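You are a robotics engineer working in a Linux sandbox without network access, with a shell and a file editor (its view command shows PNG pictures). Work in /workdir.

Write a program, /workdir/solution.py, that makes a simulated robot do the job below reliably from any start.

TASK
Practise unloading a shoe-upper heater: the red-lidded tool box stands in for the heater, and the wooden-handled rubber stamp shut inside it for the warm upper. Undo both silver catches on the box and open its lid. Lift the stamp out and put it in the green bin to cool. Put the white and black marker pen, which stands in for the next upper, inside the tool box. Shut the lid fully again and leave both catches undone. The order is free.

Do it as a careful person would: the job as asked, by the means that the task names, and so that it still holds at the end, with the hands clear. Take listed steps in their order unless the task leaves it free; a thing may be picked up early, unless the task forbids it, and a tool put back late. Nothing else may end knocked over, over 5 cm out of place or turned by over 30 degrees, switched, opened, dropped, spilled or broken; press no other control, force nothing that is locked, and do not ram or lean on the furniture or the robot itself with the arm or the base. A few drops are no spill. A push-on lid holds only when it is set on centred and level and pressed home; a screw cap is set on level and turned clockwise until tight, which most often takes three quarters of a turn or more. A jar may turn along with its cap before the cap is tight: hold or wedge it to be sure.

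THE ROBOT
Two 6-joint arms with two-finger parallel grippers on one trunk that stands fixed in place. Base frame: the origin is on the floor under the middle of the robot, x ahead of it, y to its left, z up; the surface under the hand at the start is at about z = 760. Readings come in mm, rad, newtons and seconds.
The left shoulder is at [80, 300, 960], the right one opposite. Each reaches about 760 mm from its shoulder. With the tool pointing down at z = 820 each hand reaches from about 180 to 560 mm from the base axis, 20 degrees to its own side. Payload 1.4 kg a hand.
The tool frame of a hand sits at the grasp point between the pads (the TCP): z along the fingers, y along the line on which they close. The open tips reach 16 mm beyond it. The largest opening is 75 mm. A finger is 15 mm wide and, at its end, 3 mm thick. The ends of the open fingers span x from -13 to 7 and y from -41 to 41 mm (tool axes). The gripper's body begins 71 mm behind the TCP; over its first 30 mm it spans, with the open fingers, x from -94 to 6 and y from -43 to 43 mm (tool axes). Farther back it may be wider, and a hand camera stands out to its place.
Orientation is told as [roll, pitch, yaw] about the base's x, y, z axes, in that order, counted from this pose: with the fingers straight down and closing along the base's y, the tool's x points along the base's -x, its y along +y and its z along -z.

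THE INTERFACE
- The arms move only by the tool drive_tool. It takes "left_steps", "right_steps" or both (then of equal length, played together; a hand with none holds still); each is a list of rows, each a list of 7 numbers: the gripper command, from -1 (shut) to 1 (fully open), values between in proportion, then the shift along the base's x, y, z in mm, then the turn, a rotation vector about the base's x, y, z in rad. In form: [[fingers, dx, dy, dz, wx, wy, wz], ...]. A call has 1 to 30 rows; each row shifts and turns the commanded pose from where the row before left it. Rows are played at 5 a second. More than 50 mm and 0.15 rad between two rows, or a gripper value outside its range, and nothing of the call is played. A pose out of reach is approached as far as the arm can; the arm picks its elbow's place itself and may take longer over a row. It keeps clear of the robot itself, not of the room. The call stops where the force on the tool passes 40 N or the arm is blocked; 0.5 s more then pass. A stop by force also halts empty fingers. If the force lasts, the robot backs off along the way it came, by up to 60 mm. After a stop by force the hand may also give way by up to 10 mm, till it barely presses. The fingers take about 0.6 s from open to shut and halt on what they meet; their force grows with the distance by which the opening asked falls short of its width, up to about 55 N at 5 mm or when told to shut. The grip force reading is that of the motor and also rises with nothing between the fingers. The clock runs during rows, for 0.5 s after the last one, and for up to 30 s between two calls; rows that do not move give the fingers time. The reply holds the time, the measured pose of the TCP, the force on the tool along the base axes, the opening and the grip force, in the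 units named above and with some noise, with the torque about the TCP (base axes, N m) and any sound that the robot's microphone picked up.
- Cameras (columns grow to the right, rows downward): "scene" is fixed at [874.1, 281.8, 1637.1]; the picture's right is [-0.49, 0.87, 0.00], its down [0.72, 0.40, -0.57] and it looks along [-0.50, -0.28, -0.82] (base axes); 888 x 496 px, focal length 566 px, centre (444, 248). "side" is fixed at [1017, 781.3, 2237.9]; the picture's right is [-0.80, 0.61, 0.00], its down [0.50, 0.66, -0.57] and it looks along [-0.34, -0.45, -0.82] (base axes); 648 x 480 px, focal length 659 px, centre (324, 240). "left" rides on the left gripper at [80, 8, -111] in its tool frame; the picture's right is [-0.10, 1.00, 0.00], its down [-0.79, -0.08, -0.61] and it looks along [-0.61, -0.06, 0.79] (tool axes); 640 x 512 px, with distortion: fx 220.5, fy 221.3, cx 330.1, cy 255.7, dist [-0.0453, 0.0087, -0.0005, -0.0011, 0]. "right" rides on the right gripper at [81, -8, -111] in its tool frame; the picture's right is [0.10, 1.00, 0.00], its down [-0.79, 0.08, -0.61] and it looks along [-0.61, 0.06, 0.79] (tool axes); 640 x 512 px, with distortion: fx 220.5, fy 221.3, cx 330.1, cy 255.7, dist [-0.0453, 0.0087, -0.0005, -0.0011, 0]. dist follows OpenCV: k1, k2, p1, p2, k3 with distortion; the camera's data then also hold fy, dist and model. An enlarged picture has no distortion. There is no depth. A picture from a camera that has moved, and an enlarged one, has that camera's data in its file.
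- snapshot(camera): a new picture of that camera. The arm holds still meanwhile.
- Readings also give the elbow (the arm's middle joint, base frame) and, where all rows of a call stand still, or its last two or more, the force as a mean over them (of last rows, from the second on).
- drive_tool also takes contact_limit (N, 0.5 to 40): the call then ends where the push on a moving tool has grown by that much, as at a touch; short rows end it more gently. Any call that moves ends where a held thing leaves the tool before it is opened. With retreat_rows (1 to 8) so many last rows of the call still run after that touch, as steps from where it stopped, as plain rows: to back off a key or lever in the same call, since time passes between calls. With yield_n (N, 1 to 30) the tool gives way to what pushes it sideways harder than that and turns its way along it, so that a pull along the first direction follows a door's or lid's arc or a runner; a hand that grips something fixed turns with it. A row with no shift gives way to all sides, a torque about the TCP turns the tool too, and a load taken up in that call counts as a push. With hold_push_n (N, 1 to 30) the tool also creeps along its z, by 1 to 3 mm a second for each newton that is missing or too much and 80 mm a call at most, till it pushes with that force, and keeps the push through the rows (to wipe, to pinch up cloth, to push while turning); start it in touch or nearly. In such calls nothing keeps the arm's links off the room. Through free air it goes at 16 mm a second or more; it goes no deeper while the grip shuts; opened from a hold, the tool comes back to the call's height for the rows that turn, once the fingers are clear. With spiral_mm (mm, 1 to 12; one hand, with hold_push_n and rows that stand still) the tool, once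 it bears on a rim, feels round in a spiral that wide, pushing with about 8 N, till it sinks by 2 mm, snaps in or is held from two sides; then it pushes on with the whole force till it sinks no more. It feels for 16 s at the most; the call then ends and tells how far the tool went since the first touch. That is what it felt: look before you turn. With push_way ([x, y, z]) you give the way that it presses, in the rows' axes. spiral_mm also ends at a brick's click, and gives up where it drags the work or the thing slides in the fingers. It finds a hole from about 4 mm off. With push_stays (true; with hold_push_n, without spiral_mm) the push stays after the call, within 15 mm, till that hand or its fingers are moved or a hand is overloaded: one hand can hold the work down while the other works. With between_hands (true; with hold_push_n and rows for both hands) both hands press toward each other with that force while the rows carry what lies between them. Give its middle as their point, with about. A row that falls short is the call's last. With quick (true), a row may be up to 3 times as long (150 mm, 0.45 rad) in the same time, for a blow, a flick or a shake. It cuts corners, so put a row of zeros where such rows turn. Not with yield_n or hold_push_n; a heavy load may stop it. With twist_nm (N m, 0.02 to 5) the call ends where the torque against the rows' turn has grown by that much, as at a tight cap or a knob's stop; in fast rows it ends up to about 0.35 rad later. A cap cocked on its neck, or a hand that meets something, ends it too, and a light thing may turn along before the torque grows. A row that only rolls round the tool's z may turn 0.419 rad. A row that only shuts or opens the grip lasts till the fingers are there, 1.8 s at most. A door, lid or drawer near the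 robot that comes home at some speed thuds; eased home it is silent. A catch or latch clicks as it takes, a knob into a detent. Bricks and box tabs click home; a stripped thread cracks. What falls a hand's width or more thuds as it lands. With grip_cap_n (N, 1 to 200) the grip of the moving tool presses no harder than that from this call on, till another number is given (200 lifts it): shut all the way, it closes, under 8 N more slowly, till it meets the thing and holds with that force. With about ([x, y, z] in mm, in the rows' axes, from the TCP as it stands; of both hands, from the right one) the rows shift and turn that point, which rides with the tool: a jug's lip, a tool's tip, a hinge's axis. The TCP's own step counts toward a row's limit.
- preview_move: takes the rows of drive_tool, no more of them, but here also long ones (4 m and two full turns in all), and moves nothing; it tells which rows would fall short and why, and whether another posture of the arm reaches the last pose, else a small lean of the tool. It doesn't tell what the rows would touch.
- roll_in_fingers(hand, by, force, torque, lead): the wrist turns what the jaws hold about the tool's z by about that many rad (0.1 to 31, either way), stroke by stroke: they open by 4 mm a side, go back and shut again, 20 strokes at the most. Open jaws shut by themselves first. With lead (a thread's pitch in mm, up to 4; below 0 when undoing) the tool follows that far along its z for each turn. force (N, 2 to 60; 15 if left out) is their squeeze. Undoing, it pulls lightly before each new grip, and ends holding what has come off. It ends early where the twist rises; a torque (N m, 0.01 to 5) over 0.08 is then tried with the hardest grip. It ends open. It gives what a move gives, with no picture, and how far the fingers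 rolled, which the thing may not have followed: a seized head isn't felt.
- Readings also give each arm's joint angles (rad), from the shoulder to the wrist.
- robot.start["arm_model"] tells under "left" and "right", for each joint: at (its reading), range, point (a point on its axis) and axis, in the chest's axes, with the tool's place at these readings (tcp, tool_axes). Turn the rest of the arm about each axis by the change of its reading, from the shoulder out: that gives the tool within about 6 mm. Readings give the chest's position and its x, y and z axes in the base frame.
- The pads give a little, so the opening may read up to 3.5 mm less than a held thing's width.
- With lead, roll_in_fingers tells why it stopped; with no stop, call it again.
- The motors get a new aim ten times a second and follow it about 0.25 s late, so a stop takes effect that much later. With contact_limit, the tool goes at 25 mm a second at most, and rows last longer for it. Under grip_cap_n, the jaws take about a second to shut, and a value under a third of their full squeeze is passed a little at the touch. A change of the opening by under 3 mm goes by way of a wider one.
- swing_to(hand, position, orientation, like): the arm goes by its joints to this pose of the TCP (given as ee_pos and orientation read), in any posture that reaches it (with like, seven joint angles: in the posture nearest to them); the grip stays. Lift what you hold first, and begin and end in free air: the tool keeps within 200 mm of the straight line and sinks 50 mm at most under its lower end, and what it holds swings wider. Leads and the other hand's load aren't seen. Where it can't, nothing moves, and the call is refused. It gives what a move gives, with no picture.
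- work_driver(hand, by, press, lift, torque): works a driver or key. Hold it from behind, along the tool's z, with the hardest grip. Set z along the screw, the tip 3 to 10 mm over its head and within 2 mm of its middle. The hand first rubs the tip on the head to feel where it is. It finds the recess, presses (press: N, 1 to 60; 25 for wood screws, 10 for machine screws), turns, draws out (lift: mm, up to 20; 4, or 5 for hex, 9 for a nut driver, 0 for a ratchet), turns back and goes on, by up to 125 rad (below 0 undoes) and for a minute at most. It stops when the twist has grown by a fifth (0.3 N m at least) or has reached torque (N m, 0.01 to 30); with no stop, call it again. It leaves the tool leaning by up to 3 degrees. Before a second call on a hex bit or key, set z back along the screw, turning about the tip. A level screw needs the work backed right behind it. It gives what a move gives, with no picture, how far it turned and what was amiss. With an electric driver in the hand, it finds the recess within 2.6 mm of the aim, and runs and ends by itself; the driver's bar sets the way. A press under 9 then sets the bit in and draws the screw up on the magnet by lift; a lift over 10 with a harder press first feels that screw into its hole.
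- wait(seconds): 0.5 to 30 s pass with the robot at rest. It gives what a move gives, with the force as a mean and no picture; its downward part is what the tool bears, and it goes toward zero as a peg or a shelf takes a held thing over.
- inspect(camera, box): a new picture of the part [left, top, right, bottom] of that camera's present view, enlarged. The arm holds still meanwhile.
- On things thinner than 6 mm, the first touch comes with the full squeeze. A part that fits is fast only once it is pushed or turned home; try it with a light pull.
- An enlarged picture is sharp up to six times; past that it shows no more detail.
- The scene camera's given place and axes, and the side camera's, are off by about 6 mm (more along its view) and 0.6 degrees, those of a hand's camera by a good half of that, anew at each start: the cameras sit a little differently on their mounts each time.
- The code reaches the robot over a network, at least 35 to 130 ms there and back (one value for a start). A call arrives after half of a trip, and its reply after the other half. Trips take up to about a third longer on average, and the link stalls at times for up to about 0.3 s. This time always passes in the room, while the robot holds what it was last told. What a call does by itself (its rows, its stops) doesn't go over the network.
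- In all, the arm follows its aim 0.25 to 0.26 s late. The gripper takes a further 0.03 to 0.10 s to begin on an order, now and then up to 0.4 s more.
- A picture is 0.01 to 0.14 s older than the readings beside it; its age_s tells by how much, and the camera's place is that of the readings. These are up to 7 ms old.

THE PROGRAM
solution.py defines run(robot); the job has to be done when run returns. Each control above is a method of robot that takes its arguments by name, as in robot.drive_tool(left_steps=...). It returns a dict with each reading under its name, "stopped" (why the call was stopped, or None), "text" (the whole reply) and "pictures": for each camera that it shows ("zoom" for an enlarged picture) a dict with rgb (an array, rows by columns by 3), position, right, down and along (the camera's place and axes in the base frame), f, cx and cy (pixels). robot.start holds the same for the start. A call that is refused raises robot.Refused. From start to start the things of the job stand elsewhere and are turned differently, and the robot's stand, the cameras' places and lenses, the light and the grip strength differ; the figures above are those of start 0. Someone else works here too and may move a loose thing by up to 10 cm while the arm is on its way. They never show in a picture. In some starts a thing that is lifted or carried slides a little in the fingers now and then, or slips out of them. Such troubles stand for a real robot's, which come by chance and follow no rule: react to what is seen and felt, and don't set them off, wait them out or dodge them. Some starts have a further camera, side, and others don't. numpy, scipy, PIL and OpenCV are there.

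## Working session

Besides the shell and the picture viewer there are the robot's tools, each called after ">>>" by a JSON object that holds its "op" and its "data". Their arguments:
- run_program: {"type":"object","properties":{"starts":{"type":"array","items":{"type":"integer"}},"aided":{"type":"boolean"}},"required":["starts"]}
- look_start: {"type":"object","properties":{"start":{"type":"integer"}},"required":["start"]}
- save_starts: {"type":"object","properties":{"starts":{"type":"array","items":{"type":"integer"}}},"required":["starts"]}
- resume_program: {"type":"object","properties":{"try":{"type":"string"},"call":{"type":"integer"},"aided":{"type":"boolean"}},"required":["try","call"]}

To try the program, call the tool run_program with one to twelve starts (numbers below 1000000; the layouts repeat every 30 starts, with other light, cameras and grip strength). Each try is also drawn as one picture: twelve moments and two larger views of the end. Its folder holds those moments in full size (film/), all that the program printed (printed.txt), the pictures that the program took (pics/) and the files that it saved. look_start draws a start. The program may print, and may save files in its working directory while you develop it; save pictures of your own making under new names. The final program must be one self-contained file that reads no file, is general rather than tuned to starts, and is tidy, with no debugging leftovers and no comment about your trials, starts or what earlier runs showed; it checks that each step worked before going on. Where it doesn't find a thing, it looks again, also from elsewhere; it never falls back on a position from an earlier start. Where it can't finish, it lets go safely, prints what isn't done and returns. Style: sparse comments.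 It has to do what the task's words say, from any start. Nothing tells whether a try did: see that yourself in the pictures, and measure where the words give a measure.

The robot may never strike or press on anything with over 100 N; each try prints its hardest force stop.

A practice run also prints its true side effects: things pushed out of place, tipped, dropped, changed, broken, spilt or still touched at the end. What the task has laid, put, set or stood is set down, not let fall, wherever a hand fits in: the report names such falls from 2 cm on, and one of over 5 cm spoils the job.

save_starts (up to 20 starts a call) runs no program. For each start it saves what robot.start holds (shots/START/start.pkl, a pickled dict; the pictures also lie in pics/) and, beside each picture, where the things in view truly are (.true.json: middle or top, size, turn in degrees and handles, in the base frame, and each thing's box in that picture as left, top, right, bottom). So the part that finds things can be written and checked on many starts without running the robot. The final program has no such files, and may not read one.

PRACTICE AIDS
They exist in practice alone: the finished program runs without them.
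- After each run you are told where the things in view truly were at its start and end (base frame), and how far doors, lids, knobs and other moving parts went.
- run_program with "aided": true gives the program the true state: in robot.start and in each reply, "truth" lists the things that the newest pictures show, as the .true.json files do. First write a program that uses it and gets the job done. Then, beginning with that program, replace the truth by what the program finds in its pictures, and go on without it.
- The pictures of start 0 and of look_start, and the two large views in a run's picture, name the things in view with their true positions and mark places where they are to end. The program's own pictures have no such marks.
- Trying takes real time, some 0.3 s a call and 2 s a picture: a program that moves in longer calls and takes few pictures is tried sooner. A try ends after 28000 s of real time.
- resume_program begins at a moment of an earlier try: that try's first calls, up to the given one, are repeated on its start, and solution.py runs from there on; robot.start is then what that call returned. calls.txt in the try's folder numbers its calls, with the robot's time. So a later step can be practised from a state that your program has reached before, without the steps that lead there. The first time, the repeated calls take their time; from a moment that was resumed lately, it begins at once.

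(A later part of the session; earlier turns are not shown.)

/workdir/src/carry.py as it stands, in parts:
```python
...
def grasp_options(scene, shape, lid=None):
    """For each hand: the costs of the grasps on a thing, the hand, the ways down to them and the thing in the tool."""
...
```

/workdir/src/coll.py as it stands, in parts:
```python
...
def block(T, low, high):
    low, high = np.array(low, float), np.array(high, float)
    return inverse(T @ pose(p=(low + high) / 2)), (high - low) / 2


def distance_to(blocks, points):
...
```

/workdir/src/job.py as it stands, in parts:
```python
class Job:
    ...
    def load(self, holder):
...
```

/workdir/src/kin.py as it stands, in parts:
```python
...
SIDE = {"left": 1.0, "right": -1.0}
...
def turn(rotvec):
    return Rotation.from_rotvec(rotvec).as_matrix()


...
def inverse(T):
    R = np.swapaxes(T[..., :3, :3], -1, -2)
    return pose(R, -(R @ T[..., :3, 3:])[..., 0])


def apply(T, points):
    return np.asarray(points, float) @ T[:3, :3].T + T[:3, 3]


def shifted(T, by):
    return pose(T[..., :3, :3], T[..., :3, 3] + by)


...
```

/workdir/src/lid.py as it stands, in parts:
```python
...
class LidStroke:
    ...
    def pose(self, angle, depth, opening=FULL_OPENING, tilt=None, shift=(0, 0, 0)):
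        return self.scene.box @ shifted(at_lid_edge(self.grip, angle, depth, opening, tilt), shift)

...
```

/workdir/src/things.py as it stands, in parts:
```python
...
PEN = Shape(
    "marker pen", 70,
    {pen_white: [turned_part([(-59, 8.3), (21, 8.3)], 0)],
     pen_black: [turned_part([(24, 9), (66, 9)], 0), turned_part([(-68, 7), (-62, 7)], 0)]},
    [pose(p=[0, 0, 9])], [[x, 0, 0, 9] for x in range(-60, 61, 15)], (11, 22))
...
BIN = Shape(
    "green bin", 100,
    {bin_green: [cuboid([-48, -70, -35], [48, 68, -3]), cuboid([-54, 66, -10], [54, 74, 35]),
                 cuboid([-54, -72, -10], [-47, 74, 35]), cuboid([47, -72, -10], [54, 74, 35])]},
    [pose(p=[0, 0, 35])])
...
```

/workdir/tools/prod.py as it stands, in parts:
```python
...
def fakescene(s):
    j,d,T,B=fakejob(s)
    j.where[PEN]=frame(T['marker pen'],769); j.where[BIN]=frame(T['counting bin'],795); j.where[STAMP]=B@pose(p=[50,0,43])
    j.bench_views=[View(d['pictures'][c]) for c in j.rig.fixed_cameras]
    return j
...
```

View /workdir/v/a.png

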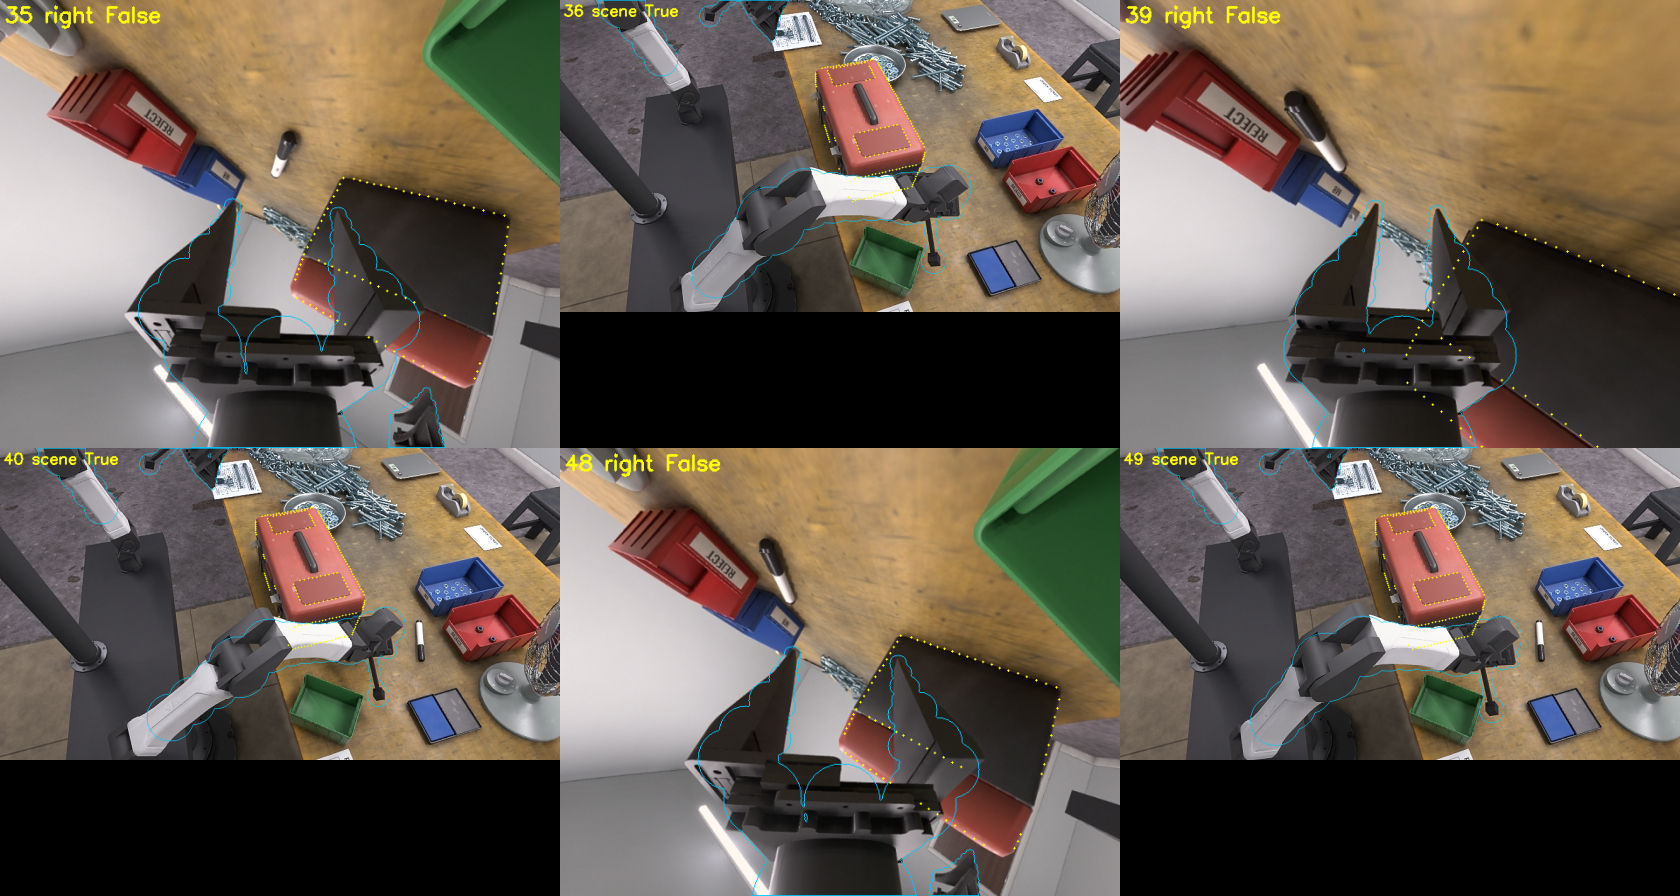

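```bash
cd /workdir/tools; cat > mv.py <<'E'
from prod import *
seen={}
for d in sorted(glob.glob('/workdir/runs/0[23]*_start*')):
    try: L=pickle.load(open(d+'/log.pkl','rb'))
    except Exception: continue
    if not isinstance(L,dict) or 'calls' not in L: continue
    s=int(d.split('start')[-1]); last={}; got=False
    for n,(name,kw,c) in enumerate(L['calls']):
        for t in c.get('truth',[]):
            p=np.array(t.get('centre',[0,0,0])); k=t['name']
            if k=='marker pen' and p[2]>790: got=True
            if k in last and np.linalg.norm(p-last[k])>20 and abs(p[2]-last[k][2])<3 and p[2]<830 and 'catch' not in k and 'left_ee_pos' in c and min(np.linalg.norm(np.array(c[h+'_ee_pos'])-p) for h in SIDE)>60 and min(c[h+'_opening'] for h in SIDE)>30:
                seen.setdefault(s,set()).add(f"{k} {last[k][:2]}->{p[:2]} d={np.linalg.norm(p-last[k]):.0f} R {np.linalg.norm(last[k][:2]-[80,-300]):.0f}->{np.linalg.norm(p[:2]-[80,-300]):.0f}")
            last[k]=p
    if got: seen.setdefault(s,set())
print(len(seen))
for s in sorted(seen):
    if seen[s]: print(s,seen[s])
E
python3 mv.py; cat t10.py
```

```text
29
0 {'small washer [ 810. -270.]->[ 778. -273.] d=32 R 731->699', 'washer [917. 207.]->[903. 240.] d=36 R 979->984', 'marker pen [572.  60.]->[544.  86.] d=38 R 610->604', 'small washer [ 810. -270.]->[ 807. -292.] d=22 R 731->727', 'small washer [ 807. -292.]->[ 778. -273.] d=35 R 727->699', 'small washer [ 778. -273.]->[ 810. -270.] d=32 R 699->731', 'washer [903. 240.]->[917. 207.] d=36 R 984->979', 'small washer [ 791. -253.]->[ 778. -273.] d=24 R 713->699', 'small washer [ 778. -273.]->[ 791. -253.] d=24 R 699->713', 'small washer [ 810. -270.]->[ 791. -253.] d=26 R 731->713', 'small washer [ 791. -253.]->[ 788. -302.] d=49 R 713->708', 'small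 washer [ 788. -302.]->[ 791. -253.] d=49 R 708->713', 'small washer [ 810. -270.]->[ 788. -302.] d=39 R 731->708', 'small washer [ 788. -302.]->[ 810. -270.] d=39 R 708->731', 'tool box [573.  63.]->[555.  79.] d=24 R 612->608', 'washer [900. 256.]->[931. 205.] d=60 R 991->990', 'small washer [ 807. -292.]->[ 791. -253.] d=42 R 727->713'}
1 {'small washer [ 788. -302.]->[ 807. -292.] d=21 R 708->727', 'small washer [ 816. -311.]->[ 829. -292.] d=23 R 736->749', 'small washer [ 807. -292.]->[ 788. -302.] d=21 R 727->708', 'small washer [ 810. -270.]->[ 791. -253.] d=26 R 731->713', 'small washer [ 788. -302.]->[ 791. -253.] d=49 R 708->713', 'small washer [ 834. -318.]->[ 778. -273.] d=72 R 754->699', 'small washer [ 788. -302.]->[ 778. -273.] d=31 R 708->699', 'small washer [ 807. -292.]->[ 816. -311.] d=21 R 727->736', 'small washer [ 791. -253.]->[ 788. -302.] d=49 R 713->708', 'small washer [ 810. -270.]->[ 778. -273.] d=32 R 731->699', 'small washer [ 810. -270.]->[ 788. -302.] d=39 R 731->708', 'small washer [ 848. -282.]->[ 834. -318.] d=39 R 768->754', 'small washer [ 778. -273.]->[ 791. -253.] d=24 R 699->713', 'small washer [ 778. -273.]->[ 788. -302.] d=31 R 699->708', 'small washer [ 788. -302.]->[ 810. -270.] d=39 R 708->731', 'small washer [ 829. -292.]->[ 848. -282.] d=21 R 749->768', 'small washer [ 816. -311.]->[ 778. -273.] d=54 R 736->699', 'small washer [ 810. -270.]->[ 807. -292.] d=22 R 731->727', 'small washer [ 807. -292.]->[ 778. -273.] d=35 R 727->699', 'small washer [ 778. -273.]->[ 810. -270.] d=32 R 699->731', 'small washer [ 791. -253.]->[ 778. -273.] d=24 R 713->699', 'small washer [ 834. -318.]->[ 791. -253.] d=78 R 754->713', 'washer [917. 207.]->[903. 240.] d=36 R 979->984'}
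2 {'small washer [ 780. -275.]->[ 794. -257.] d=23 R 700->715', 'small washer [ 755. -218.]->[ 743. -238.] d=23 R 680->666', 'small washer [ 772. -256.]->[ 803. -222.] d=46 R 693->727', 'small washer [ 743. -238.]->[ 774. -235.] d=31 R 666->697', 'small washer [ 774. -235.]->[ 743. -238.] d=31 R 697->666', 'marker pen [509. 111.]->[492. 128.] d=24 R 594->594', 'small washer [ 753. -267.]->[ 743. -238.] d=31 R 674->666', 'small washer [ 803. -222.]->[ 755. -218.] d=48 R 727->680', 'small washer [ 753. -267.]->[ 783. -202.] d=72 R 674->710', 'small washer [ 743. -238.]->[ 783. -202.] d=54 R 666->710', 'small washer [ 774. -235.]->[ 772. -256.] d=21 R 697->693', 'small washer [ 780. -275.]->[ 803. -222.] d=58 R 700->727', 'small washer [ 783. -202.]->[ 774. -235.] d=34 R 710->697', 'small washer [ 772. -256.]->[ 780. -275.] d=21 R 693->700', 'tool box [535. 102.]->[518. 121.] d=25 R 607->608', 'marker pen [509. 111.]->[493. 129.] d=24 R 594->595', 'small washer [ 755. -218.]->[ 783. -202.] d=32 R 680->710', 'washer [907. 241.]->[906. 328.] d=87 R 988->1038', 'small washer [ 753. -267.]->[ 774. -235.] d=38 R 674->697', 'small washer [ 774. -235.]->[ 755. -218.] d=26 R 697->680', 'small washer [ 803. -222.]->[ 772. -256.] d=46 R 727->693', 'small washer [ 803. -222.]->[ 780. -275.] d=58 R 727->700', 'small washer [ 772. -256.]->[ 755. -218.] d=42 R 693->680', 'tool box [535. 102.]->[519. 122.] d=26 R 607->609', 'small washer [ 783. -202.]->[ 753. -267.] d=72 R 710->674', 'small washer [ 803. -222.]->[ 743. -238.] d=62 R 727->666', 'small washer [ 743. -238.]->[ 755. -218.] d=23 R 666->680', 'small washer [ 780. -275.]->[ 802. -222.] d=57 R 700->726', 'small washer [ 783. -202.]->[ 743. -238.] d=54 R 710->666', 'small washer [ 794. -257.]->[ 743. -238.] d=54 R 715->666', 'washer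 [906. 328.]->[907. 241.] d=87 R 1038->988', 'small washer [ 755. -218.]->[ 753. -267.] d=49 R 680->674', 'small washer [ 774. -235.]->[ 803. -222.] d=32 R 697->727'}
3 {'small washer [ 788. -302.]->[ 807. -292.] d=21 R 708->727', 'small washer [ 816. -311.]->[ 829. -292.] d=23 R 736->749', 'small washer [ 829. -292.]->[ 807. -292.] d=22 R 749->727', 'small washer [ 807. -292.]->[ 829. -292.] d=22 R 727->749', 'small washer [ 807. -292.]->[ 788. -302.] d=21 R 727->708', 'small washer [ 807. -292.]->[ 810. -270.] d=22 R 727->731', 'small washer [ 807. -292.]->[ 816. -311.] d=21 R 727->736', 'small washer [ 810. -270.]->[ 788. -302.] d=39 R 731->708', 'washer [903. 240.]->[917. 207.] d=36 R 984->979', 'small washer [ 848. -282.]->[ 807. -292.] d=42 R 768->727', 'small washer [ 848. -282.]->[ 810. -270.] d=40 R 768->731', 'small washer [ 807. -292.]->[ 848. -282.] d=42 R 727->768', 'washer [900. 256.]->[931. 205.] d=60 R 991->990', 'marker pen [ 523. -242.]->[ 550. -303.] d=67 R 447->470', 'small washer [ 788. -302.]->[ 810. -270.] d=39 R 708->731', 'small washer [ 848. -282.]->[ 829. -292.] d=21 R 768->749', 'small washer [ 788. -302.]->[ 848. -282.] d=63 R 708->768', 'small washer [ 810. -270.]->[ 807. -292.] d=22 R 731->727', 'small washer [ 816. -311.]->[ 807. -292.] d=21 R 736->727', 'washer [917. 207.]->[903. 240.] d=36 R 979->984'}
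4 {'washer [690. 527.]->[717. 499.] d=39 R 1028->1022', 'washer [701. 475.]->[763. 453.] d=66 R 993->1017', 'washer [717. 499.]->[706. 467.] d=34 R 1022->990', 'small washer [1043.   30.]->[1046.    7.] d=23 R 1018->1014', 'small washer [1014.   31.]->[1025.   61.] d=32 R 991->1012', 'washer [719. 458.]->[751. 445.] d=35 R 991->1003', 'washer [763. 453.]->[790. 445.] d=28 R 1017->1029', 'washer [741. 467.]->[790. 445.] d=54 R 1013->1029', 'washer [763. 453.]->[741. 467.] d=26 R 1017->1013', 'washer [790. 445.]->[719. 458.] d=72 R 1029->991', 'washer [719. 458.]->[695. 519.] d=66 R 991->1024', 'washer [741. 467.]->[717. 499.] d=40 R 1013->1022', 'washer [790. 445.]->[701. 475.] d=94 R 1029->993', 'small washer [1046.    7.]->[1063.   75.] d=70 R 1014->1052', 'small washer [1027.   15.]->[1021.   -7.] d=23 R 998->986', 'small washer [1049.   50.]->[1043.   30.] d=21 R 1030->1018', 'small washer [1025.   61.]->[1027.   15.] d=46 R 1012->998', 'small washer [1021.   -7.]->[1049.   50.] d=64 R 986->1030', 'washer [697. 483.]->[763. 453.] d=73 R 997->1017', 'washer [763. 453.]->[701. 475.] d=66 R 1017->993', 'small washer [1063.   75.]->[1014.   31.] d=66 R 1052->991', 'washer [763. 453.]->[697. 483.] d=73 R 1017->997', 'washer [701. 475.]->[741. 467.] d=41 R 993->1013', 'washer [751. 445.]->[719. 458.] d=35 R 1003->991'}
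5 {'washer [966. 170.]->[979. 145.] d=28 R 1003->1003', 'small washer [ 843. -327.]->[ 823. -338.] d=23 R 763->744', 'small washer [ 823. -338.]->[ 845. -306.] d=39 R 744->765', 'small washer [ 854. -273.]->[ 845. -306.] d=34 R 774->765', 'small washer [ 843. -327.]->[ 826. -289.] d=42 R 763->746', 'small washer [ 854. -273.]->[ 865. -327.] d=55 R 774->785', 'small washer [ 843. -327.]->[ 851. -346.] d=21 R 763->772', 'small washer [ 874. -293.]->[ 843. -327.] d=46 R 794->763', 'small washer [ 851. -346.]->[ 865. -327.] d=24 R 772->785', 'washer [979. 145.]->[960. 195.] d=53 R 1003->1010', 'washer [938. 229.]->[979. 145.] d=93 R 1008->1003', 'washer [938. 229.]->[960. 195.] d=40 R 1008->1010', 'small washer [ 865. -327.]->[ 851. -346.] d=24 R 785->772', 'small washer [ 851. -346.]->[ 883. -317.] d=43 R 772->803', 'washer [952. 172.]->[939. 204.] d=35 R 992->996', 'small washer [ 854. -273.]->[ 826. -289.] d=32 R 774->746', 'small washer [ 883. -317.]->[ 865. -327.] d=21 R 803->785', 'washer [966. 170.]->[938. 229.] d=65 R 1003->1008', 'small washer [ 845. -306.]->[ 851. -346.] d=40 R 765->772', 'tool box [599.  32.]->[573.  30.] d=26 R 616->593', 'washer [971. 152.]->[952. 172.] d=28 R 999->992', 'washer [979. 145.]->[938. 229.] d=93 R 1003->1008', 'small washer [ 826. -289.]->[ 854. -273.] d=32 R 746->774', 'small washer [ 845. -306.]->[ 823. -338.] d=39 R 765->744', 'washer [936. 220.]->[966. 170.] d=58 R 1002->1003', 'washer [939. 204.]->[971. 152.] d=61 R 996->999', 'marker pen [660.  12.]->[634.   9.] d=26 R 659->634', 'small washer [ 845. -306.]->[ 843. -327.] d=21 R 765->763', 'small washer [ 845. -306.]->[ 874. -293.] d=32 R 765->794'}
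6 {'small washer [ 774. -235.]->[ 743. -238.] d=31 R 697->666', 'small washer [ 743. -238.]->[ 774. -235.] d=31 R 666->697', 'small washer [ 753. -267.]->[ 743. -238.] d=31 R 674->666', 'small washer [ 753. -267.]->[ 772. -256.] d=22 R 674->693', 'small washer [ 753. -267.]->[ 794. -257.] d=42 R 674->715', 'marker pen [532. 124.]->[482. 171.] d=69 R 620->619', 'small washer [ 772. -256.]->[ 783. -202.] d=55 R 693->710', 'small washer [ 743. -238.]->[ 783. -202.] d=54 R 666->710', 'small washer [ 774. -235.]->[ 772. -256.] d=21 R 697->693', 'washer [906. 328.]->[865. 291.] d=55 R 1038->983', 'small washer [ 802. -222.]->[ 772. -256.] d=45 R 726->693', 'small washer [ 783. -202.]->[ 774. -235.] d=34 R 710->697', 'washer [865. 291.]->[889. 266.] d=35 R 983->987', 'tool box [525. 111.]->[501. 133.] d=33 R 606->604', 'washer [907. 241.]->[906. 328.] d=87 R 988->1038', 'washer [907. 241.]->[865. 291.] d=65 R 988->983', 'washer [889. 266.]->[870. 308.] d=46 R 987->997', 'small washer [ 753. -267.]->[ 774. -235.] d=38 R 674->697', 'small washer [ 743. -238.]->[ 753. -267.] d=31 R 666->674', 'small washer [ 774. -235.]->[ 753. -267.] d=38 R 697->674', 'washer [889. 266.]->[865. 291.] d=35 R 987->983', 'small washer [ 772. -256.]->[ 753. -267.] d=22 R 693->674', 'small washer [ 772. -256.]->[ 743. -238.] d=34 R 693->666', 'washer [889. 266.]->[895. 305.] d=39 R 987->1015', 'washer [870. 308.]->[889. 266.] d=46 R 997->987', 'small washer [ 803. -222.]->[ 743. -238.] d=62 R 727->666', 'washer [896. 240.]->[889. 266.] d=27 R 978->987', 'small washer [ 803. -222.]->[ 783. -202.] d=28 R 727->710', 'small washer [ 774. -235.]->[ 802. -222.] d=31 R 697->726', 'washer [870. 308.]->[896. 240.] d=73 R 997->978', 'small washer [ 783. -202.]->[ 743. -238.] d=54 R 710->666', 'washer [895. 305.]->[906.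 328.] d=26 R 1015->1038', 'small washer [ 794. -257.]->[ 743. -238.] d=54 R 715->666', 'washer [906. 328.]->[907. 241.] d=87 R 1038->988', 'small washer [ 774. -235.]->[ 783. -202.] d=34 R 697->710', 'washer [867. 300.]->[896. 240.] d=67 R 990->978', 'small washer [ 774. -235.]->[ 803. -222.] d=32 R 697->727'}
7 {'small washer [ 826. -289.]->[ 814. -309.] d=23 R 746->734', 'small washer [ 845. -306.]->[ 826. -289.] d=26 R 765->746', 'small washer [ 854. -273.]->[ 814. -309.] d=54 R 774->734', 'washer [944. 247.]->[952. 172.] d=75 R 1023->992', 'small washer [ 874. -293.]->[ 826. -289.] d=48 R 794->746', 'small washer [ 854. -273.]->[ 845. -306.] d=34 R 774->765', 'small washer [ 826. -289.]->[ 845. -306.] d=26 R 746->765', 'small washer [ 872. -293.]->[ 826. -289.] d=46 R 792->746', 'small washer [ 843. -327.]->[ 826. -289.] d=42 R 763->746', 'small washer [ 845. -306.]->[ 854. -273.] d=34 R 765->774', 'small washer [ 843. -327.]->[ 874. -293.] d=46 R 763->794', 'small washer [ 874. -293.]->[ 843. -327.] d=46 R 794->763', 'small washer [ 826. -289.]->[ 843. -327.] d=42 R 746->763', 'small washer [ 843. -327.]->[ 814. -309.] d=34 R 763->734', 'washer [952. 172.]->[939. 204.] d=35 R 992->996', 'small washer [ 854. -273.]->[ 826. -289.] d=32 R 774->746', 'washer [939. 204.]->[944. 247.] d=43 R 996->1023', 'small washer [ 826. -289.]->[ 854. -273.] d=32 R 746->774', 'small washer [ 814. -309.]->[ 854. -273.] d=54 R 734->774', 'washer [953. 269.]->[936. 220.] d=52 R 1042->1002', 'small washer [ 814. -309.]->[ 826. -289.] d=23 R 734->746', 'small washer [ 845. -306.]->[ 814. -309.] d=31 R 765->734', 'washer [939. 204.]->[952. 172.] d=35 R 996->992', 'small washer [ 845. -306.]->[ 843. -327.] d=21 R 765->763', 'small washer [ 845. -306.]->[ 874. -293.] d=32 R 765->794', 'small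 washer [ 814. -309.]->[ 845. -306.] d=31 R 734->765'}
8 {'small washer [ 788. -302.]->[ 807. -292.] d=21 R 708->727', 'washer [917. 207.]->[903. 240.] d=36 R 979->984', 'small washer [ 863. -360.]->[ 867. -336.] d=24 R 785->788', 'small washer [ 810. -270.]->[ 807. -292.] d=22 R 731->727', 'small washer [ 867. -336.]->[ 863. -360.] d=24 R 788->785', 'small washer [ 807. -292.]->[ 788. -302.] d=21 R 727->708', 'small washer [ 829. -292.]->[ 867. -336.] d=58 R 749->788', 'washer [900. 256.]->[931. 205.] d=60 R 991->990', 'small washer [ 829. -292.]->[ 810. -270.] d=29 R 749->731', 'small washer [ 788. -302.]->[ 829. -292.] d=42 R 708->749'}
9 {'small washer [ 788. -302.]->[ 807. -292.] d=21 R 708->727', 'small washer [ 834. -318.]->[ 855. -314.] d=21 R 754->775', 'washer [936. 187.]->[917. 207.] d=28 R 985->979', 'small washer [ 788. -302.]->[ 848. -282.] d=63 R 708->768', 'small washer [ 810. -270.]->[ 807. -292.] d=22 R 731->727', 'washer [903. 240.]->[917. 207.] d=36 R 984->979', 'small washer [ 848. -282.]->[ 810. -270.] d=40 R 768->731', 'small washer [ 848. -282.]->[ 834. -318.] d=39 R 768->754', 'small washer [ 807. -292.]->[ 788. -302.] d=21 R 727->708', 'washer [917. 207.]->[903. 240.] d=36 R 979->984'}
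10 {'small washer [ 810. -200.]->[ 807. -221.] d=21 R 737->731', 'washer [902. 335.]->[931. 276.] d=66 R 1039->1028', 'small washer [ 816. -240.]->[ 788. -232.] d=29 R 738->711', 'washer [931. 276.]->[944. 251.] d=28 R 1028->1025', 'small washer [ 848. -211.]->[ 788. -232.] d=64 R 773->711', 'small washer [ 848. -211.]->[ 829. -221.] d=21 R 773->753', 'washer [900. 326.]->[931. 276.] d=59 R 1032->1028', 'small washer [ 788. -232.]->[ 807. -221.] d=22 R 711->731', 'small washer [ 807. -221.]->[ 816. -240.] d=21 R 731->738', 'washer [903. 310.]->[917. 278.] d=35 R 1024->1017', 'small washer [ 788. -232.]->[ 848. -211.] d=64 R 711->773', 'small washer [ 807. -221.]->[ 818. -167.] d=55 R 731->750', 'small washer [ 829. -221.]->[ 810. -200.] d=28 R 753->737', 'small washer [ 807. -221.]->[ 788. -232.] d=22 R 731->711', 'small washer [ 829. -221.]->[ 848. -211.] d=21 R 753->773', 'small washer [ 788. -232.]->[ 810. -200.] d=39 R 711->737', 'small washer [ 818. -167.]->[ 816. -240.] d=73 R 750->738', 'small washer [ 810. -200.]->[ 788. -232.] d=39 R 737->711', 'small washer [ 829. -221.]->[ 788. -232.] d=42 R 753->711', 'small washer [ 807. -221.]->[ 810. -200.] d=21 R 731->737', 'small washer [ 829. -221.]->[ 816. -240.] d=23 R 753->738', 'washer [917. 375.]->[900. 326.] d=52 R 1075->1032', 'small washer [ 816. -240.]->[ 829. -221.] d=23 R 738->753', 'washer [917. 278.]->[903. 310.] d=35 R 1017->1024'}
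11 {'small washer [ 774. -306.]->[ 772. -327.] d=21 R 694->693', 'small washer [ 753. -338.]->[ 774. -306.] d=38 R 674->694', 'small washer [ 780. -346.]->[ 794. -327.] d=24 R 702->715', 'washer [909. 145.]->[889. 195.] d=54 R 941->948', 'small washer [ 774. -306.]->[ 803. -293.] d=32 R 694->723', 'washer [867. 229.]->[909. 145.] d=94 R 948->941', 'small washer [ 794. -327.]->[ 798. -354.] d=27 R 715->720', 'small washer [ 794. -327.]->[ 780. -346.] d=24 R 715->702', 'washer [865. 220.]->[896. 170.] d=59 R 942->942', 'small washer [ 774. -306.]->[ 753. -338.] d=38 R 694->674', 'small washer [ 802. -293.]->[ 772. -327.] d=45 R 722->693', 'small washer [ 794. -327.]->[ 812. -317.] d=21 R 715->732', 'small washer [ 783. -273.]->[ 774. -306.] d=34 R 704->694', 'small washer [ 753. -338.]->[ 772. -327.] d=22 R 674->693', 'washer [896. 170.]->[867. 229.] d=66 R 942->948', 'small washer [ 772. -327.]->[ 774. -306.] d=21 R 693->694', 'washer [867. 229.]->[896. 170.] d=66 R 948->942', 'washer [881. 172.]->[868. 204.] d=35 R 930->935', 'small washer [ 774. -306.]->[ 794. -327.] d=29 R 694->715', 'small washer [ 772. -327.]->[ 783. -273.] d=55 R 693->704', 'washer [868. 204.]->[881. 172.] d=35 R 935->930', 'small washer [ 812. -317.]->[ 794. -327.] d=21 R 732->715'}
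< truncated lines 14-22 >
...7.]->[ 859. -232.] d=67 R 836->782', 'small washer [ 859. -232.]->[ 909. -187.] d=67 R 782->837', 'small washer [ 859. -232.]->[ 908. -187.] d=67 R 782->836', 'washer [1002.  276.]->[1015.  251.] d=28 R 1087->1085'}
21 {'small washer [ 778. -202.]->[ 838. -187.] d=62 R 705->766', 'washer [931. 276.]->[944. 251.] d=28 R 1028->1025', 'washer [942. 276.]->[941. 363.] d=87 R 1037->1087', 'washer [925. 301.]->[931. 276.] d=26 R 1037->1028', 'washer [900. 326.]->[931. 276.] d=59 R 1032->1028', 'small washer [ 818. -167.]->[ 778. -202.] d=53 R 750->705', 'small washer [ 788. -232.]->[ 807. -221.] d=22 R 711->731', 'small washer [ 807. -221.]->[ 816. -240.] d=21 R 731->738', 'washer [925. 301.]->[930. 340.] d=39 R 1037->1064', 'washer [930. 340.]->[931. 276.] d=64 R 1064->1028', 'washer [931. 276.]->[905. 343.] d=72 R 1028->1046', 'washer [942. 276.]->[900. 326.] d=65 R 1037->1032', 'washer [941. 363.]->[925. 301.] d=64 R 1087->1037', 'small washer [ 778. -202.]->[ 788. -232.] d=32 R 705->711', 'small washer [ 807. -221.]->[ 788. -232.] d=22 R 731->711', 'small washer [ 838. -187.]->[ 818. -167.] d=28 R 766->750', 'small washer [ 788. -232.]->[ 829. -221.] d=42 R 711->753', 'small washer [ 778. -202.]->[ 807. -221.] d=35 R 705->731', 'small washer [ 838. -187.]->[ 788. -232.] d=67 R 766->711', 'small washer [ 816. -240.]->[ 778. -202.] d=54 R 738->705', 'small washer [ 788. -232.]->[ 778. -202.] d=32 R 711->705', 'small washer [ 838. -187.]->[ 807. -221.] d=46 R 766->731', 'small washer [ 788. -232.]->[ 818. -167.] d=72 R 711->750', 'washer [905. 343.]->[925. 301.] d=47 R 1046->1037', 'washer [944. 251.]->[925. 301.] d=53 R 1025->1037'}
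22 {'small washer [ 810. -200.]->[ 807. -221.] d=21 R 737->731', 'washer [903. 310.]->[909. 353.] d=43 R 1024->1055', 'small washer [ 810. -200.]->[ 778. -202.] d=32 R 737->705', 'small washer [ 778. -202.]->[ 818. -167.] d=53 R 705->750', 'small washer [ 810. -200.]->[ 816. -240.] d=40 R 737->738', 'washer [931. 276.]->[902. 335.] d=66 R 1028->1039', 'washer [900. 326.]->[931. 276.] d=59 R 1032->1028', 'small washer [ 818. -167.]->[ 778. -202.] d=53 R 750->705', 'small washer [ 788. -232.]->[ 807. -221.] d=22 R 711->731', 'small washer [ 778. -202.]->[ 810. -200.] d=32 R 705->737', 'washer [903. 310.]->[917. 278.] d=35 R 1024->1017', 'small washer [ 778. -202.]->[ 788. -232.] d=32 R 705->711', 'small washer [ 807. -221.]->[ 788. -232.] d=22 R 731->711', 'small washer [ 838. -187.]->[ 818. -167.] d=28 R 766->750', 'small washer [ 818. -167.]->[ 810. -200.] d=34 R 750->737', 'small washer [ 838. -187.]->[ 788. -232.] d=67 R 766->711', 'small washer [ 807. -221.]->[ 810. -200.] d=21 R 731->737', 'small washer [ 816. -240.]->[ 778. -202.] d=54 R 738->705', 'small washer [ 788. -232.]->[ 778. -202.] d=32 R 711->705', 'small washer [ 807. -221.]->[ 778. -202.] d=35 R 731->705', 'washer [917. 375.]->[900. 326.] d=52 R 1075->1032', 'small washer [ 838. -187.]->[ 807. -221.] d=46 R 766->731', 'small washer [ 838. -187.]->[ 778. -202.] d=62 R 766->705', 'washer [917. 278.]->[903. 310.] d=35 R 1017->1024', 'small washer [ 788. -232.]->[ 818. -167.] d=72 R 711->750', 'small washer [ 810. -200.]->[ 838. -187.] d=31 R 737->766'}
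23 {'washer [936. 291.]->[966. 240.] d=59 R 1040->1038', 'small washer [ 823. -267.]->[ 814. -238.] d=30 R 744->737', 'small washer [ 845. -235.]->[ 826. -218.] d=26 R 768->750', 'small washer [ 823. -267.]->[ 843. -256.] d=23 R 744->764', 'small washer [ 826. -218.]->[ 823. -267.] d=49 R 750->744', 'small washer [ 843. -256.]->[ 826. -218.] d=42 R 764->750', 'small washer [ 843. -256.]->[ 814. -238.] d=34 R 764->737', 'small washer [ 814. -238.]->[ 826. -218.] d=23 R 737->750', 'small washer [ 845. -235.]->[ 874. -222.] d=32 R 768->798', 'small washer [ 826. -218.]->[ 814. -238.] d=23 R 750->737', 'washer [939. 275.]->[952. 243.] d=35 R 1034->1027', 'small washer [ 845. -235.]->[ 843. -256.] d=21 R 768->764', 'small washer [ 814. -238.]->[ 845. -235.] d=31 R 737->768', 'small washer [ 872. -222.]->[ 826. -218.] d=46 R 796->750', 'small washer [ 845. -235.]->[ 872. -222.] d=30 R 768->796', 'small washer [ 814. -238.]->[ 823. -267.] d=30 R 737->744', 'washer [952. 243.]->[939. 275.] d=35 R 1027->1034'}
24 {'washer [903. 169.]->[909. 211.] d=42 R 947->974', 'small washer [ 788. -373.]->[ 816. -382.] d=29 R 712->741', 'small washer [ 816. -382.]->[ 788. -373.] d=29 R 741->712'}
26 {'small washer [ 845. -235.]->[ 826. -218.] d=26 R 768->750', 'small washer [ 874. -222.]->[ 843. -256.] d=46 R 798->764', 'small washer [ 854. -202.]->[ 826. -218.] d=32 R 780->750', 'small washer [ 845. -235.]->[ 874. -222.] d=32 R 768->798', 'washer [939. 275.]->[952. 243.] d=35 R 1034->1027', 'small washer [ 826. -218.]->[ 854. -202.] d=32 R 750->780', 'small washer [ 826. -218.]->[ 845. -235.] d=26 R 750->768', 'small washer [ 843. -256.]->[ 826. -218.] d=42 R 764->750', 'washer [952. 243.]->[939. 275.] d=35 R 1027->1034', 'small washer [ 845. -235.]->[ 843. -256.] d=21 R 768->764', 'small washer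 [ 874. -222.]->[ 826. -218.] d=48 R 798->750', 'small washer [ 854. -202.]->[ 845. -235.] d=34 R 780->768'}
27 {'washer [671. 504.]->[655. 531.] d=31 R 998->1011', 'washer [659. 472.]->[656. 417.] d=55 R 965->920', 'washer [659. 472.]->[644. 508.] d=39 R 965->985', 'washer [659. 472.]->[633. 464.] d=27 R 965->943', 'small washer [977. -35.]->[971. -57.] d=23 R 935->924', 'small washer [977. -35.]->[996. -43.] d=21 R 935->951', 'washer [667. 449.]->[633. 464.] d=37 R 952->943', 'small washer [944. -43.]->[946.  11.] d=54 R 901->920', 'washer [633. 464.]->[659. 472.] d=27 R 943->965', 'small washer [964. -19.]->[944. -43.] d=31 R 928->901', 'small washer [938. -20.]->[944. -43.] d=24 R 903->901', 'washer [656. 417.]->[691. 417.] d=35 R 920->942', 'small washer [975.  11.]->[977. -35.] d=46 R 947->935', 'washer [633. 464.]->[656. 417.] d=52 R 943->920', 'small washer [971. -57.]->[944. -43.] d=30 R 924->901', 'small washer [971. -57.]->[999.   0.] d=64 R 924->967', 'small washer [938. -20.]->[946.  11.] d=32 R 903->920', 'washer [753. 447.]->[691. 417.] d=69 R 1005->942', 'small washer [971. -57.]->[946.  11.] d=72 R 924->920', 'washer [721. 412.]->[656. 417.] d=65 R 958->920', 'small washer [946.  11.]->[964. -19.] d=35 R 920->928', 'washer [651. 425.]->[713. 403.] d=66 R 923->946', 'small washer [971. -57.]->[964. -19.] d=39 R 924->928', 'washer [741. 427.]->[691. 417.] d=51 R 983->942', 'washer [667. 449.]->[659. 472.] d=24 R 952->965', 'small washer [964. -19.]->[977. -35.] d=21 R 928->935', 'small washer [999.   0.]->[938. -20.] d=64 R 967->903', 'washer [741. 427.]->[695. 469.] d=62 R 983->985', 'washer [656. 417.]->[667. 449.] d=34 R 920->952', 'washer [691. 417.]->[671. 504.] d=89 R 942->998', 'washer [720. 466.]->[691. 417.] d=57 R 998->942', 'small washer [975.  11.]->[971.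 -57.] d=68 R 947->924', 'washer [659. 472.]->[695. 469.] d=36 R 965->985', 'washer [695. 469.]->[691. 417.] d=52 R 985->942', 'washer [721. 412.]->[659. 472.] d=86 R 958->965', 'washer [633. 464.]->[691. 417.] d=75 R 943->942', 'small washer [971. -57.]->[977. -35.] d=23 R 924->935', 'washer [644. 508.]->[691. 417.] d=102 R 985->942', 'small washer [996. -43.]->[944. -43.] d=52 R 951->901', 'washer [633. 464.]->[667. 449.] d=37 R 943->952', 'washer [691. 417.]->[656. 417.] d=35 R 942->920', 'small washer [964. -19.]->[975.  11.] d=32 R 928->947', 'small washer [946.  11.]->[938. -20.] d=32 R 920->903', 'small washer [944. -43.]->[964. -19.] d=31 R 901->928', 'small washer [975.  11.]->[938. -20.] d=48 R 947->903', 'small washer [938. -20.]->[971. -57.] d=50 R 903->924', 'washer [656. 417.]->[633. 464.] d=52 R 920->943', 'washer [659. 472.]->[691. 417.] d=64 R 965->942', 'washer [741. 427.]->[783. 421.] d=42 R 983->1007', 'washer [783. 421.]->[691. 417.] d=92 R 1007->942', 'small washer [946.  11.]->[944. -43.] d=54 R 920->901', 'washer [667. 449.]->[698. 444.] d=31 R 952->967', 'washer [713. 403.]->[691. 417.] d=26 R 946->942', 'small washer [971. -57.]->[938. -20.] d=50 R 924->903', 'small washer [977. -35.]->[938. -20.] d=42 R 935->903', 'small washer [964. -19.]->[938. -20.] d=26 R 928->903', 'washer [687. 473.]->[691. 417.] d=56 R 983->942', 'small washer [977. -35.]->[944. -43.] d=34 R 935->901', 'washer [659. 472.]->[721. 412.] d=86 R 965->958', 'washer [691. 417.]->[667. 449.] d=40 R 942->952', 'small washer [944. -43.]->[938. -20.] d=24 R 901->903'}
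28 {'washer [925. 160.]->[905. 202.] d=47 R 962->966', 'washer [903. 169.]->[917. 137.] d=35 R 947->944', 'small washer [ 807. -362.]->[ 816. -382.] d=22 R 730->741', 'small washer [ 810. -341.]->[ 788. -373.] d=39 R 731->712', 'small washer [ 807. -362.]->[ 788. -373.] d=22 R 730->712', 'small washer [ 807. -362.]->[ 810. -341.] d=21 R 730->731', 'small washer [ 834. -389.]->[ 788. -373.] d=49 R 759->712', 'small washer [ 816. -382.]->[ 788. -373.] d=29 R 741->712', 'small washer [ 837. -328.]->[ 810. -341.] d=30 R 758->731', 'small washer [ 788. -373.]->[ 807. -362.] d=22 R 712->730', 'washer [917. 137.]->[903. 169.] d=35 R 944->947', 'small washer [ 810. -341.]->[ 838. -328.] d=31 R 731->759', 'small washer [ 818. -308.]->[ 807. -362.] d=55 R 738->730', 'washer [931. 134.]->[902. 193.] d=66 R 955->959', 'washer [900. 185.]->[931. 134.] d=60 R 953->955', 'small washer [ 788. -373.]->[ 810. -341.] d=39 R 712->731', 'small washer [ 810. -341.]->[ 818. -308.] d=34 R 731->738', 'washer [917. 234.]->[900. 185.] d=52 R 993->953', 'small washer [ 810. -341.]->[ 807. -362.] d=21 R 731->730', 'washer [944. 109.]->[925. 160.] d=54 R 956->962', 'small washer [ 816. -382.]->[ 829. -363.] d=23 R 741->752', 'small washer [ 837. -328.]->[ 829. -363.] d=36 R 758->752', 'washer [902. 193.]->[944. 109.] d=94 R 959->956', 'small washer [ 788. -373.]->[ 834. -389.] d=49 R 712->759', 'small washer [ 829. -363.]->[ 834. -389.] d=26 R 752->759'}
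57 {'washer [740. 395.]->[633. 464.] d=127 R 958->943', 'washer [703. 497.]->[795. 445.] d=106 R 1012->1033', 'washer [671. 504.]->[655. 531.] d=31 R 998->1011', 'washer [659. 472.]->[644. 508.] d=39 R 965->985', 'washer [639. 503.]->[771. 444.] d=145 R 978->1015', 'washer [771. 444.]->[633. 464.] d=139 R 1015->943', 'washer [644. 508.]->[771. 444.] d=142 R 985->1015', 'washer [659. 472.]->[633. 464.] d=27 R 965->943', 'small washer [977. -35.]->[971. -57.] d=23 R 935->924', 'washer [647. 433.]->[691. 417.] d=47 R 927->942', 'small washer [977. -35.]->[996. -43.] d=21 R 935->951', 'washer [647. 433.]->[713. 403.] d=73 R 927->946', 'washer [633. 464.]->[659. 472.] d=27 R 943->965', 'washer [655. 531.]->[687. 473.] d=66 R 1011->983', 'small washer [964. -19.]->[944. -43.] d=31 R 928->901', 'small washer [938. -20.]->[944. -43.] d=24 R 903->901', 'washer [783. 421.]->[795. 445.] d=27 R 1007->1033', 'washer [671. 504.]->[703. 497.] d=33 R 998->1012', 'small washer [975.  11.]->[977. -35.] d=46 R 947->935', 'washer [656. 417.]->[713. 403.] d=59 R 920->946', 'small washer [971. -57.]->[999.   0.] d=64 R 924->967', 'small washer [944. -43.]->[975.  11.] d=62 R 901->947', 'small washer [975.  11.]->[964. -19.] d=32 R 947->928', 'washer [713. 403.]->[647. 433.] d=73 R 946->927', 'small washer [971. -57.]->[944. -43.] d=30 R 924->901', 'washer [687. 473.]->[633. 464.] d=55 R 983->943', 'washer [721. 412.]->[656. 417.] d=65 R 958->920', 'washer [783. 421.]->[644. 508.] d=164 R 1007->985', 'washer [651. 425.]->[713. 403.] d=66 R 923->946', 'small washer [971. -57.]->[964. -19.] d=39 R 924->928', 'washer [667. 449.]->[659. 472.] d=24 R 952->965', 'small washer [964. -19.]->[977. -35.] d=21 R 928->935', 'small washer [975.  11.]->[944. -43.] d=62 R 947->901', 'washer [783. 421.]->[771.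 444.] d=26 R 1007->1015', 'washer [725. 436.]->[687. 473.] d=53 R 979->983', 'washer [659. 472.]->[667. 449.] d=24 R 965->952', 'washer [644. 508.]->[671. 504.] d=27 R 985->998', 'small washer [975.  11.]->[971. -57.] d=68 R 947->924', 'washer [771. 444.]->[783. 421.] d=26 R 1015->1007', 'washer [659. 472.]->[721. 412.] d=86 R 965->958', 'washer [783. 421.]->[639. 503.] d=166 R 1007->978', 'small washer [971. -57.]->[977. -35.] d=23 R 924->935', 'washer [667. 449.]->[644. 508.] d=63 R 952->985', 'small washer [996. -43.]->[944. -43.] d=52 R 951->901', 'washer [633. 464.]->[667. 449.] d=37 R 943->952', 'small washer [964. -19.]->[975.  11.] d=32 R 928->947', 'washer [771. 444.]->[795. 445.] d=24 R 1015->1033', 'small washer [944. -43.]->[964. -19.] d=31 R 901->928', 'small washer [975.  11.]->[938. -20.] d=48 R 947->903', 'small washer [938. -20.]->[971. -57.] d=50 R 903->924', 'washer [682. 511.]->[795. 445.] d=131 R 1010->1033', 'washer [795. 445.]->[783. 421.] d=27 R 1033->1007', 'marker pen [735. -92.]->[ 824. -140.] d=101 R 687->761', 'washer [771. 444.]->[671. 504.] d=117 R 1015->998', 'washer [771. 444.]->[644. 508.] d=142 R 1015->985', 'washer [695. 469.]->[644. 508.] d=64 R 985->985', 'washer [691. 417.]->[740. 395.] d=54 R 942->958', 'small washer [993. -20.]->[938. -20.] d=55 R 955->903', 'washer [795. 445.]->[682. 511.] d=131 R 1033->1010', 'washer [713. 403.]->[691. 417.] d=26 R 946->942', 'small washer [999.   0.]->[993. -20.] d=21 R 967->955', 'small washer [977. -35.]->[938. -20.] d=42 R 935->903', 'small washer [971. -57.]->[938. -20.] d=50 R 924->903', 'small washer [977. -35.]->[944. -43.] d=34 R 935->901', 'small washer [996. -43.]->[975.  11.] d=58 R 951->947', 'small washer [944. -43.]->[938. -20.] d=24 R 901->903'}
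from prod import *
for s in range(30):
    j=fakescene(s); B=j.box; P=inverse(B)@j.where[PEN]; N=inverse(B)@j.where[BIN]
    c=[min(o[0].min() for o in grasp_options(j,PEN,a)) for a in (0,LID_OPEN)]
    r=np.linalg.norm(j.where[PEN][:2,3]-arm_root('right')[:2])
    print(f"{s:2d} box {B[:2,3].round()} pen {P[:2,3].round()} {np.degrees(np.arctan2(P[1,0],P[0,0])):4.0f} bin {N[:2,3].round()} {np.degrees(np.arctan2(N[1,0],N[0,0])):4.0f} r {r:3.0f} cost {c[0]:.1f} {c[1]:.1f}")
```

```bash
cd /workdir/tools; sed -i "s/if k in last and np.linalg/if k in ('marker pen','rubber stamp','counting bin') and k in last and (k!='marker pen' or not got) and np.linalg/" mv.py; python3 mv.py | cut -c1-200 | head -12; cat > t11.py <<'E'
from prod import *
rng=np.random.default_rng(int(sys.argv[1])); out=[]
for s in range(int(sys.argv[1]),30,2):
    j=fakescene(s); B=j.box; P0=j.where[PEN]; row=[]
    while len(row)<5:
        a=rng.uniform(0,6.28); P=shifted(P0,rng.uniform(55,100)*np.array([np.cos(a),np.sin(a),0]))@pose(turn([0,0,rng.normal()*.2]))
        pts=apply(P,PEN.balls[:,:3])
        if distance_to([block(B,[-200,-104,0],[200,104,100]),block(j.where[BIN],[-55,-75,-35],[55,75,35])],pts).min()<25 or apply(inverse(B),pts)[:,1].min()<-130: continue
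        j.where[PEN]=P; c=min(o[0].min() for o in grasp_options(j,PEN,0)); p=apply(inverse(B),P[:3,3])
        row.append('.' if c<10 else f"({p[0]:.0f},{p[1]:.0f} r{np.linalg.norm(P[:2,3]-[80,-300]):.0f} {c:.0f})")
    if set(row)!={'.'}: print(s,''.join(row),flush=True)
E
export OMP_NUM_THREADS=1 OPENBLAS_NUM_THREADS=1; python3 t11.py 0 > /tmp/a.txt & python3 t11.py 1 > /tmp/b.txt; wait; cat /tmp/a.txt /tmp/b.txt
```

```text
28
2 {'marker pen [509. 111.]->[492. 128.] d=24 R 594->594'}
3 {'marker pen [ 523. -242.]->[ 550. -303.] d=67 R 447->470'}
14 {'marker pen [ 609. -271.]->[ 645. -335.] d=73 R 530->566'}
18 {'marker pen [ 642. -177.]->[ 655. -244.] d=68 R 575->578'}
57 {'marker pen [735. -92.]->[ 824. -140.] d=101 R 687->761'}
4 ..(336,152 r690 inf)(247,182 r733 inf).
18 ...(87,206 r644 19).
27 (83,185 r721 inf)(141,241 r756 inf)(110,229 r753 inf)..
```

```bash
cd /workdir; ./nn 34.27 0 175 | grep -v "@" | grep -vE "match|green bin|checkpoint|read_lid|come_to|catch" | cut -c1-110 | head -64
```

```text
18 survey marker pen [130.4 172.3 9] up 1.0 err [8.6 16.4 0] yaw -3
18 slide left 0 -20 20 180
24 handle 21.6 [-1.9 -0.9 -1.1]
25 stopped stopped in row 6 (left hand): the held thing left the tool; the commanded pose is now the measured 
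25 TROUBLE the left arm was stopped: stopped in row 6 (left hand): the held thing left the tool; the commanded
26 slide left 0 -20 20 180
36 settle 4 2.5
37 handle 22.3 [5.3 2 4.8]
38 slid 22.2 [6 -21.3 2.3] [-9.7 11.3 -0.3]
39 slid 22.2 [16.3 -18.4 9.1] [-5.5 5.5 0]
45 place_box [3, 3, 0.012] box [564.8 136.4] -90.6 true [558 131.8] -91.0 [0.0, 0.0, -0.0]
45 grasp right 16784 [-34.5 0 45.1] z [-5.2 5 -6.9] y [-2.6 -8.7 -4.2]
49 again marker pen [209.7 190.3 9] up 1.0 err [17.6 16.4 0] yaw -3
49 TROUBLE the marker pen can't be grasped where it lies
52 seek marker pen [214.2 184 9] up 1.0 err [11.5 12 0] yaw -0
52 grasp right 16784 [-34.5 0 45.1] z [-5.4 4.7 -6.9] y [-2.3 -8.8 -4.2]
55 again marker pen [208.8 189.2 9] up 1.0 err [16.9 17.4 0] yaw -0
55 TROUBLE the marker pen can't be grasped where it lies
58 seek marker pen [215.1 182.8 9] up 1.0 err [10.6 11.1 0] yaw -0
58 grasp right 16784 [-34.5 0 45.1] z [-5.4 4.7 -6.9] y [-2.3 -8.8 -4.2]
61 again marker pen [210.1 189 9] up 1.0 err [16.9 16 0] yaw -0
61 TROUBLE the marker pen can't be grasped where it lies
64 seek marker pen [214.3 184 9] up 1.0 err [12 11.8 0] yaw -0
64 TROUBLE the marker pen can't be grasped where it lies
64 slide left -45 -10 20 180
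73 handle 22.3 [5.5 3.7 -1.4]
74 slid 22.4 [3 27.8 -3.9] [-3.5 -21.2 3]
75 slid 22.4 [7.7 37 -6.3] [-2.8 -18.8 3]
76 slid 22.4 [9.7 30 -4.7] [2.3 6.5 1]
82 place_box [3, 3, 0.012] box [569 51.6] -90.8 true [562 47.8] -91.0 [0.0, 0.0, -0.0]
94 settle 4 2.7
99 snap 8 [105.7 -155.6 102.1]
118 settle 4 1.1
124 snap 10 [-127 -176.6 87.4]
131 stroke left [0 90 0 0 72]
163 place_box [3, 3, 0.012] box [563.9 51.7] -89.9 true [556 48] -90.0 [80.0, 80.0, 105.0]
166 seek stamp [48.2 0.7 43] up 1.0 err [8.6 5.6 0] yaw 2
166 grasp right 7275 [-6 -7.9 22.6] z [-1.7 3 -9.4] y [-4.7 8.1 3.4]
170 again stamp [46.2 0 43] up 1.0 err [7.9 7.6 0] yaw 2
170 grasp right 7275 [-6 -7.9 22.6] z [-1.7 3 -9.4] y [-4.7 8.1 3.4]
174 again stamp [46.7 -0.5 43] up 1.0 err [7.4 7.1 0] yaw 2
174 grasp right 7275 [-6 -7.9 22.6] z [-1.7 3 -9.4] y [-4.7 8.1 3.4]
```

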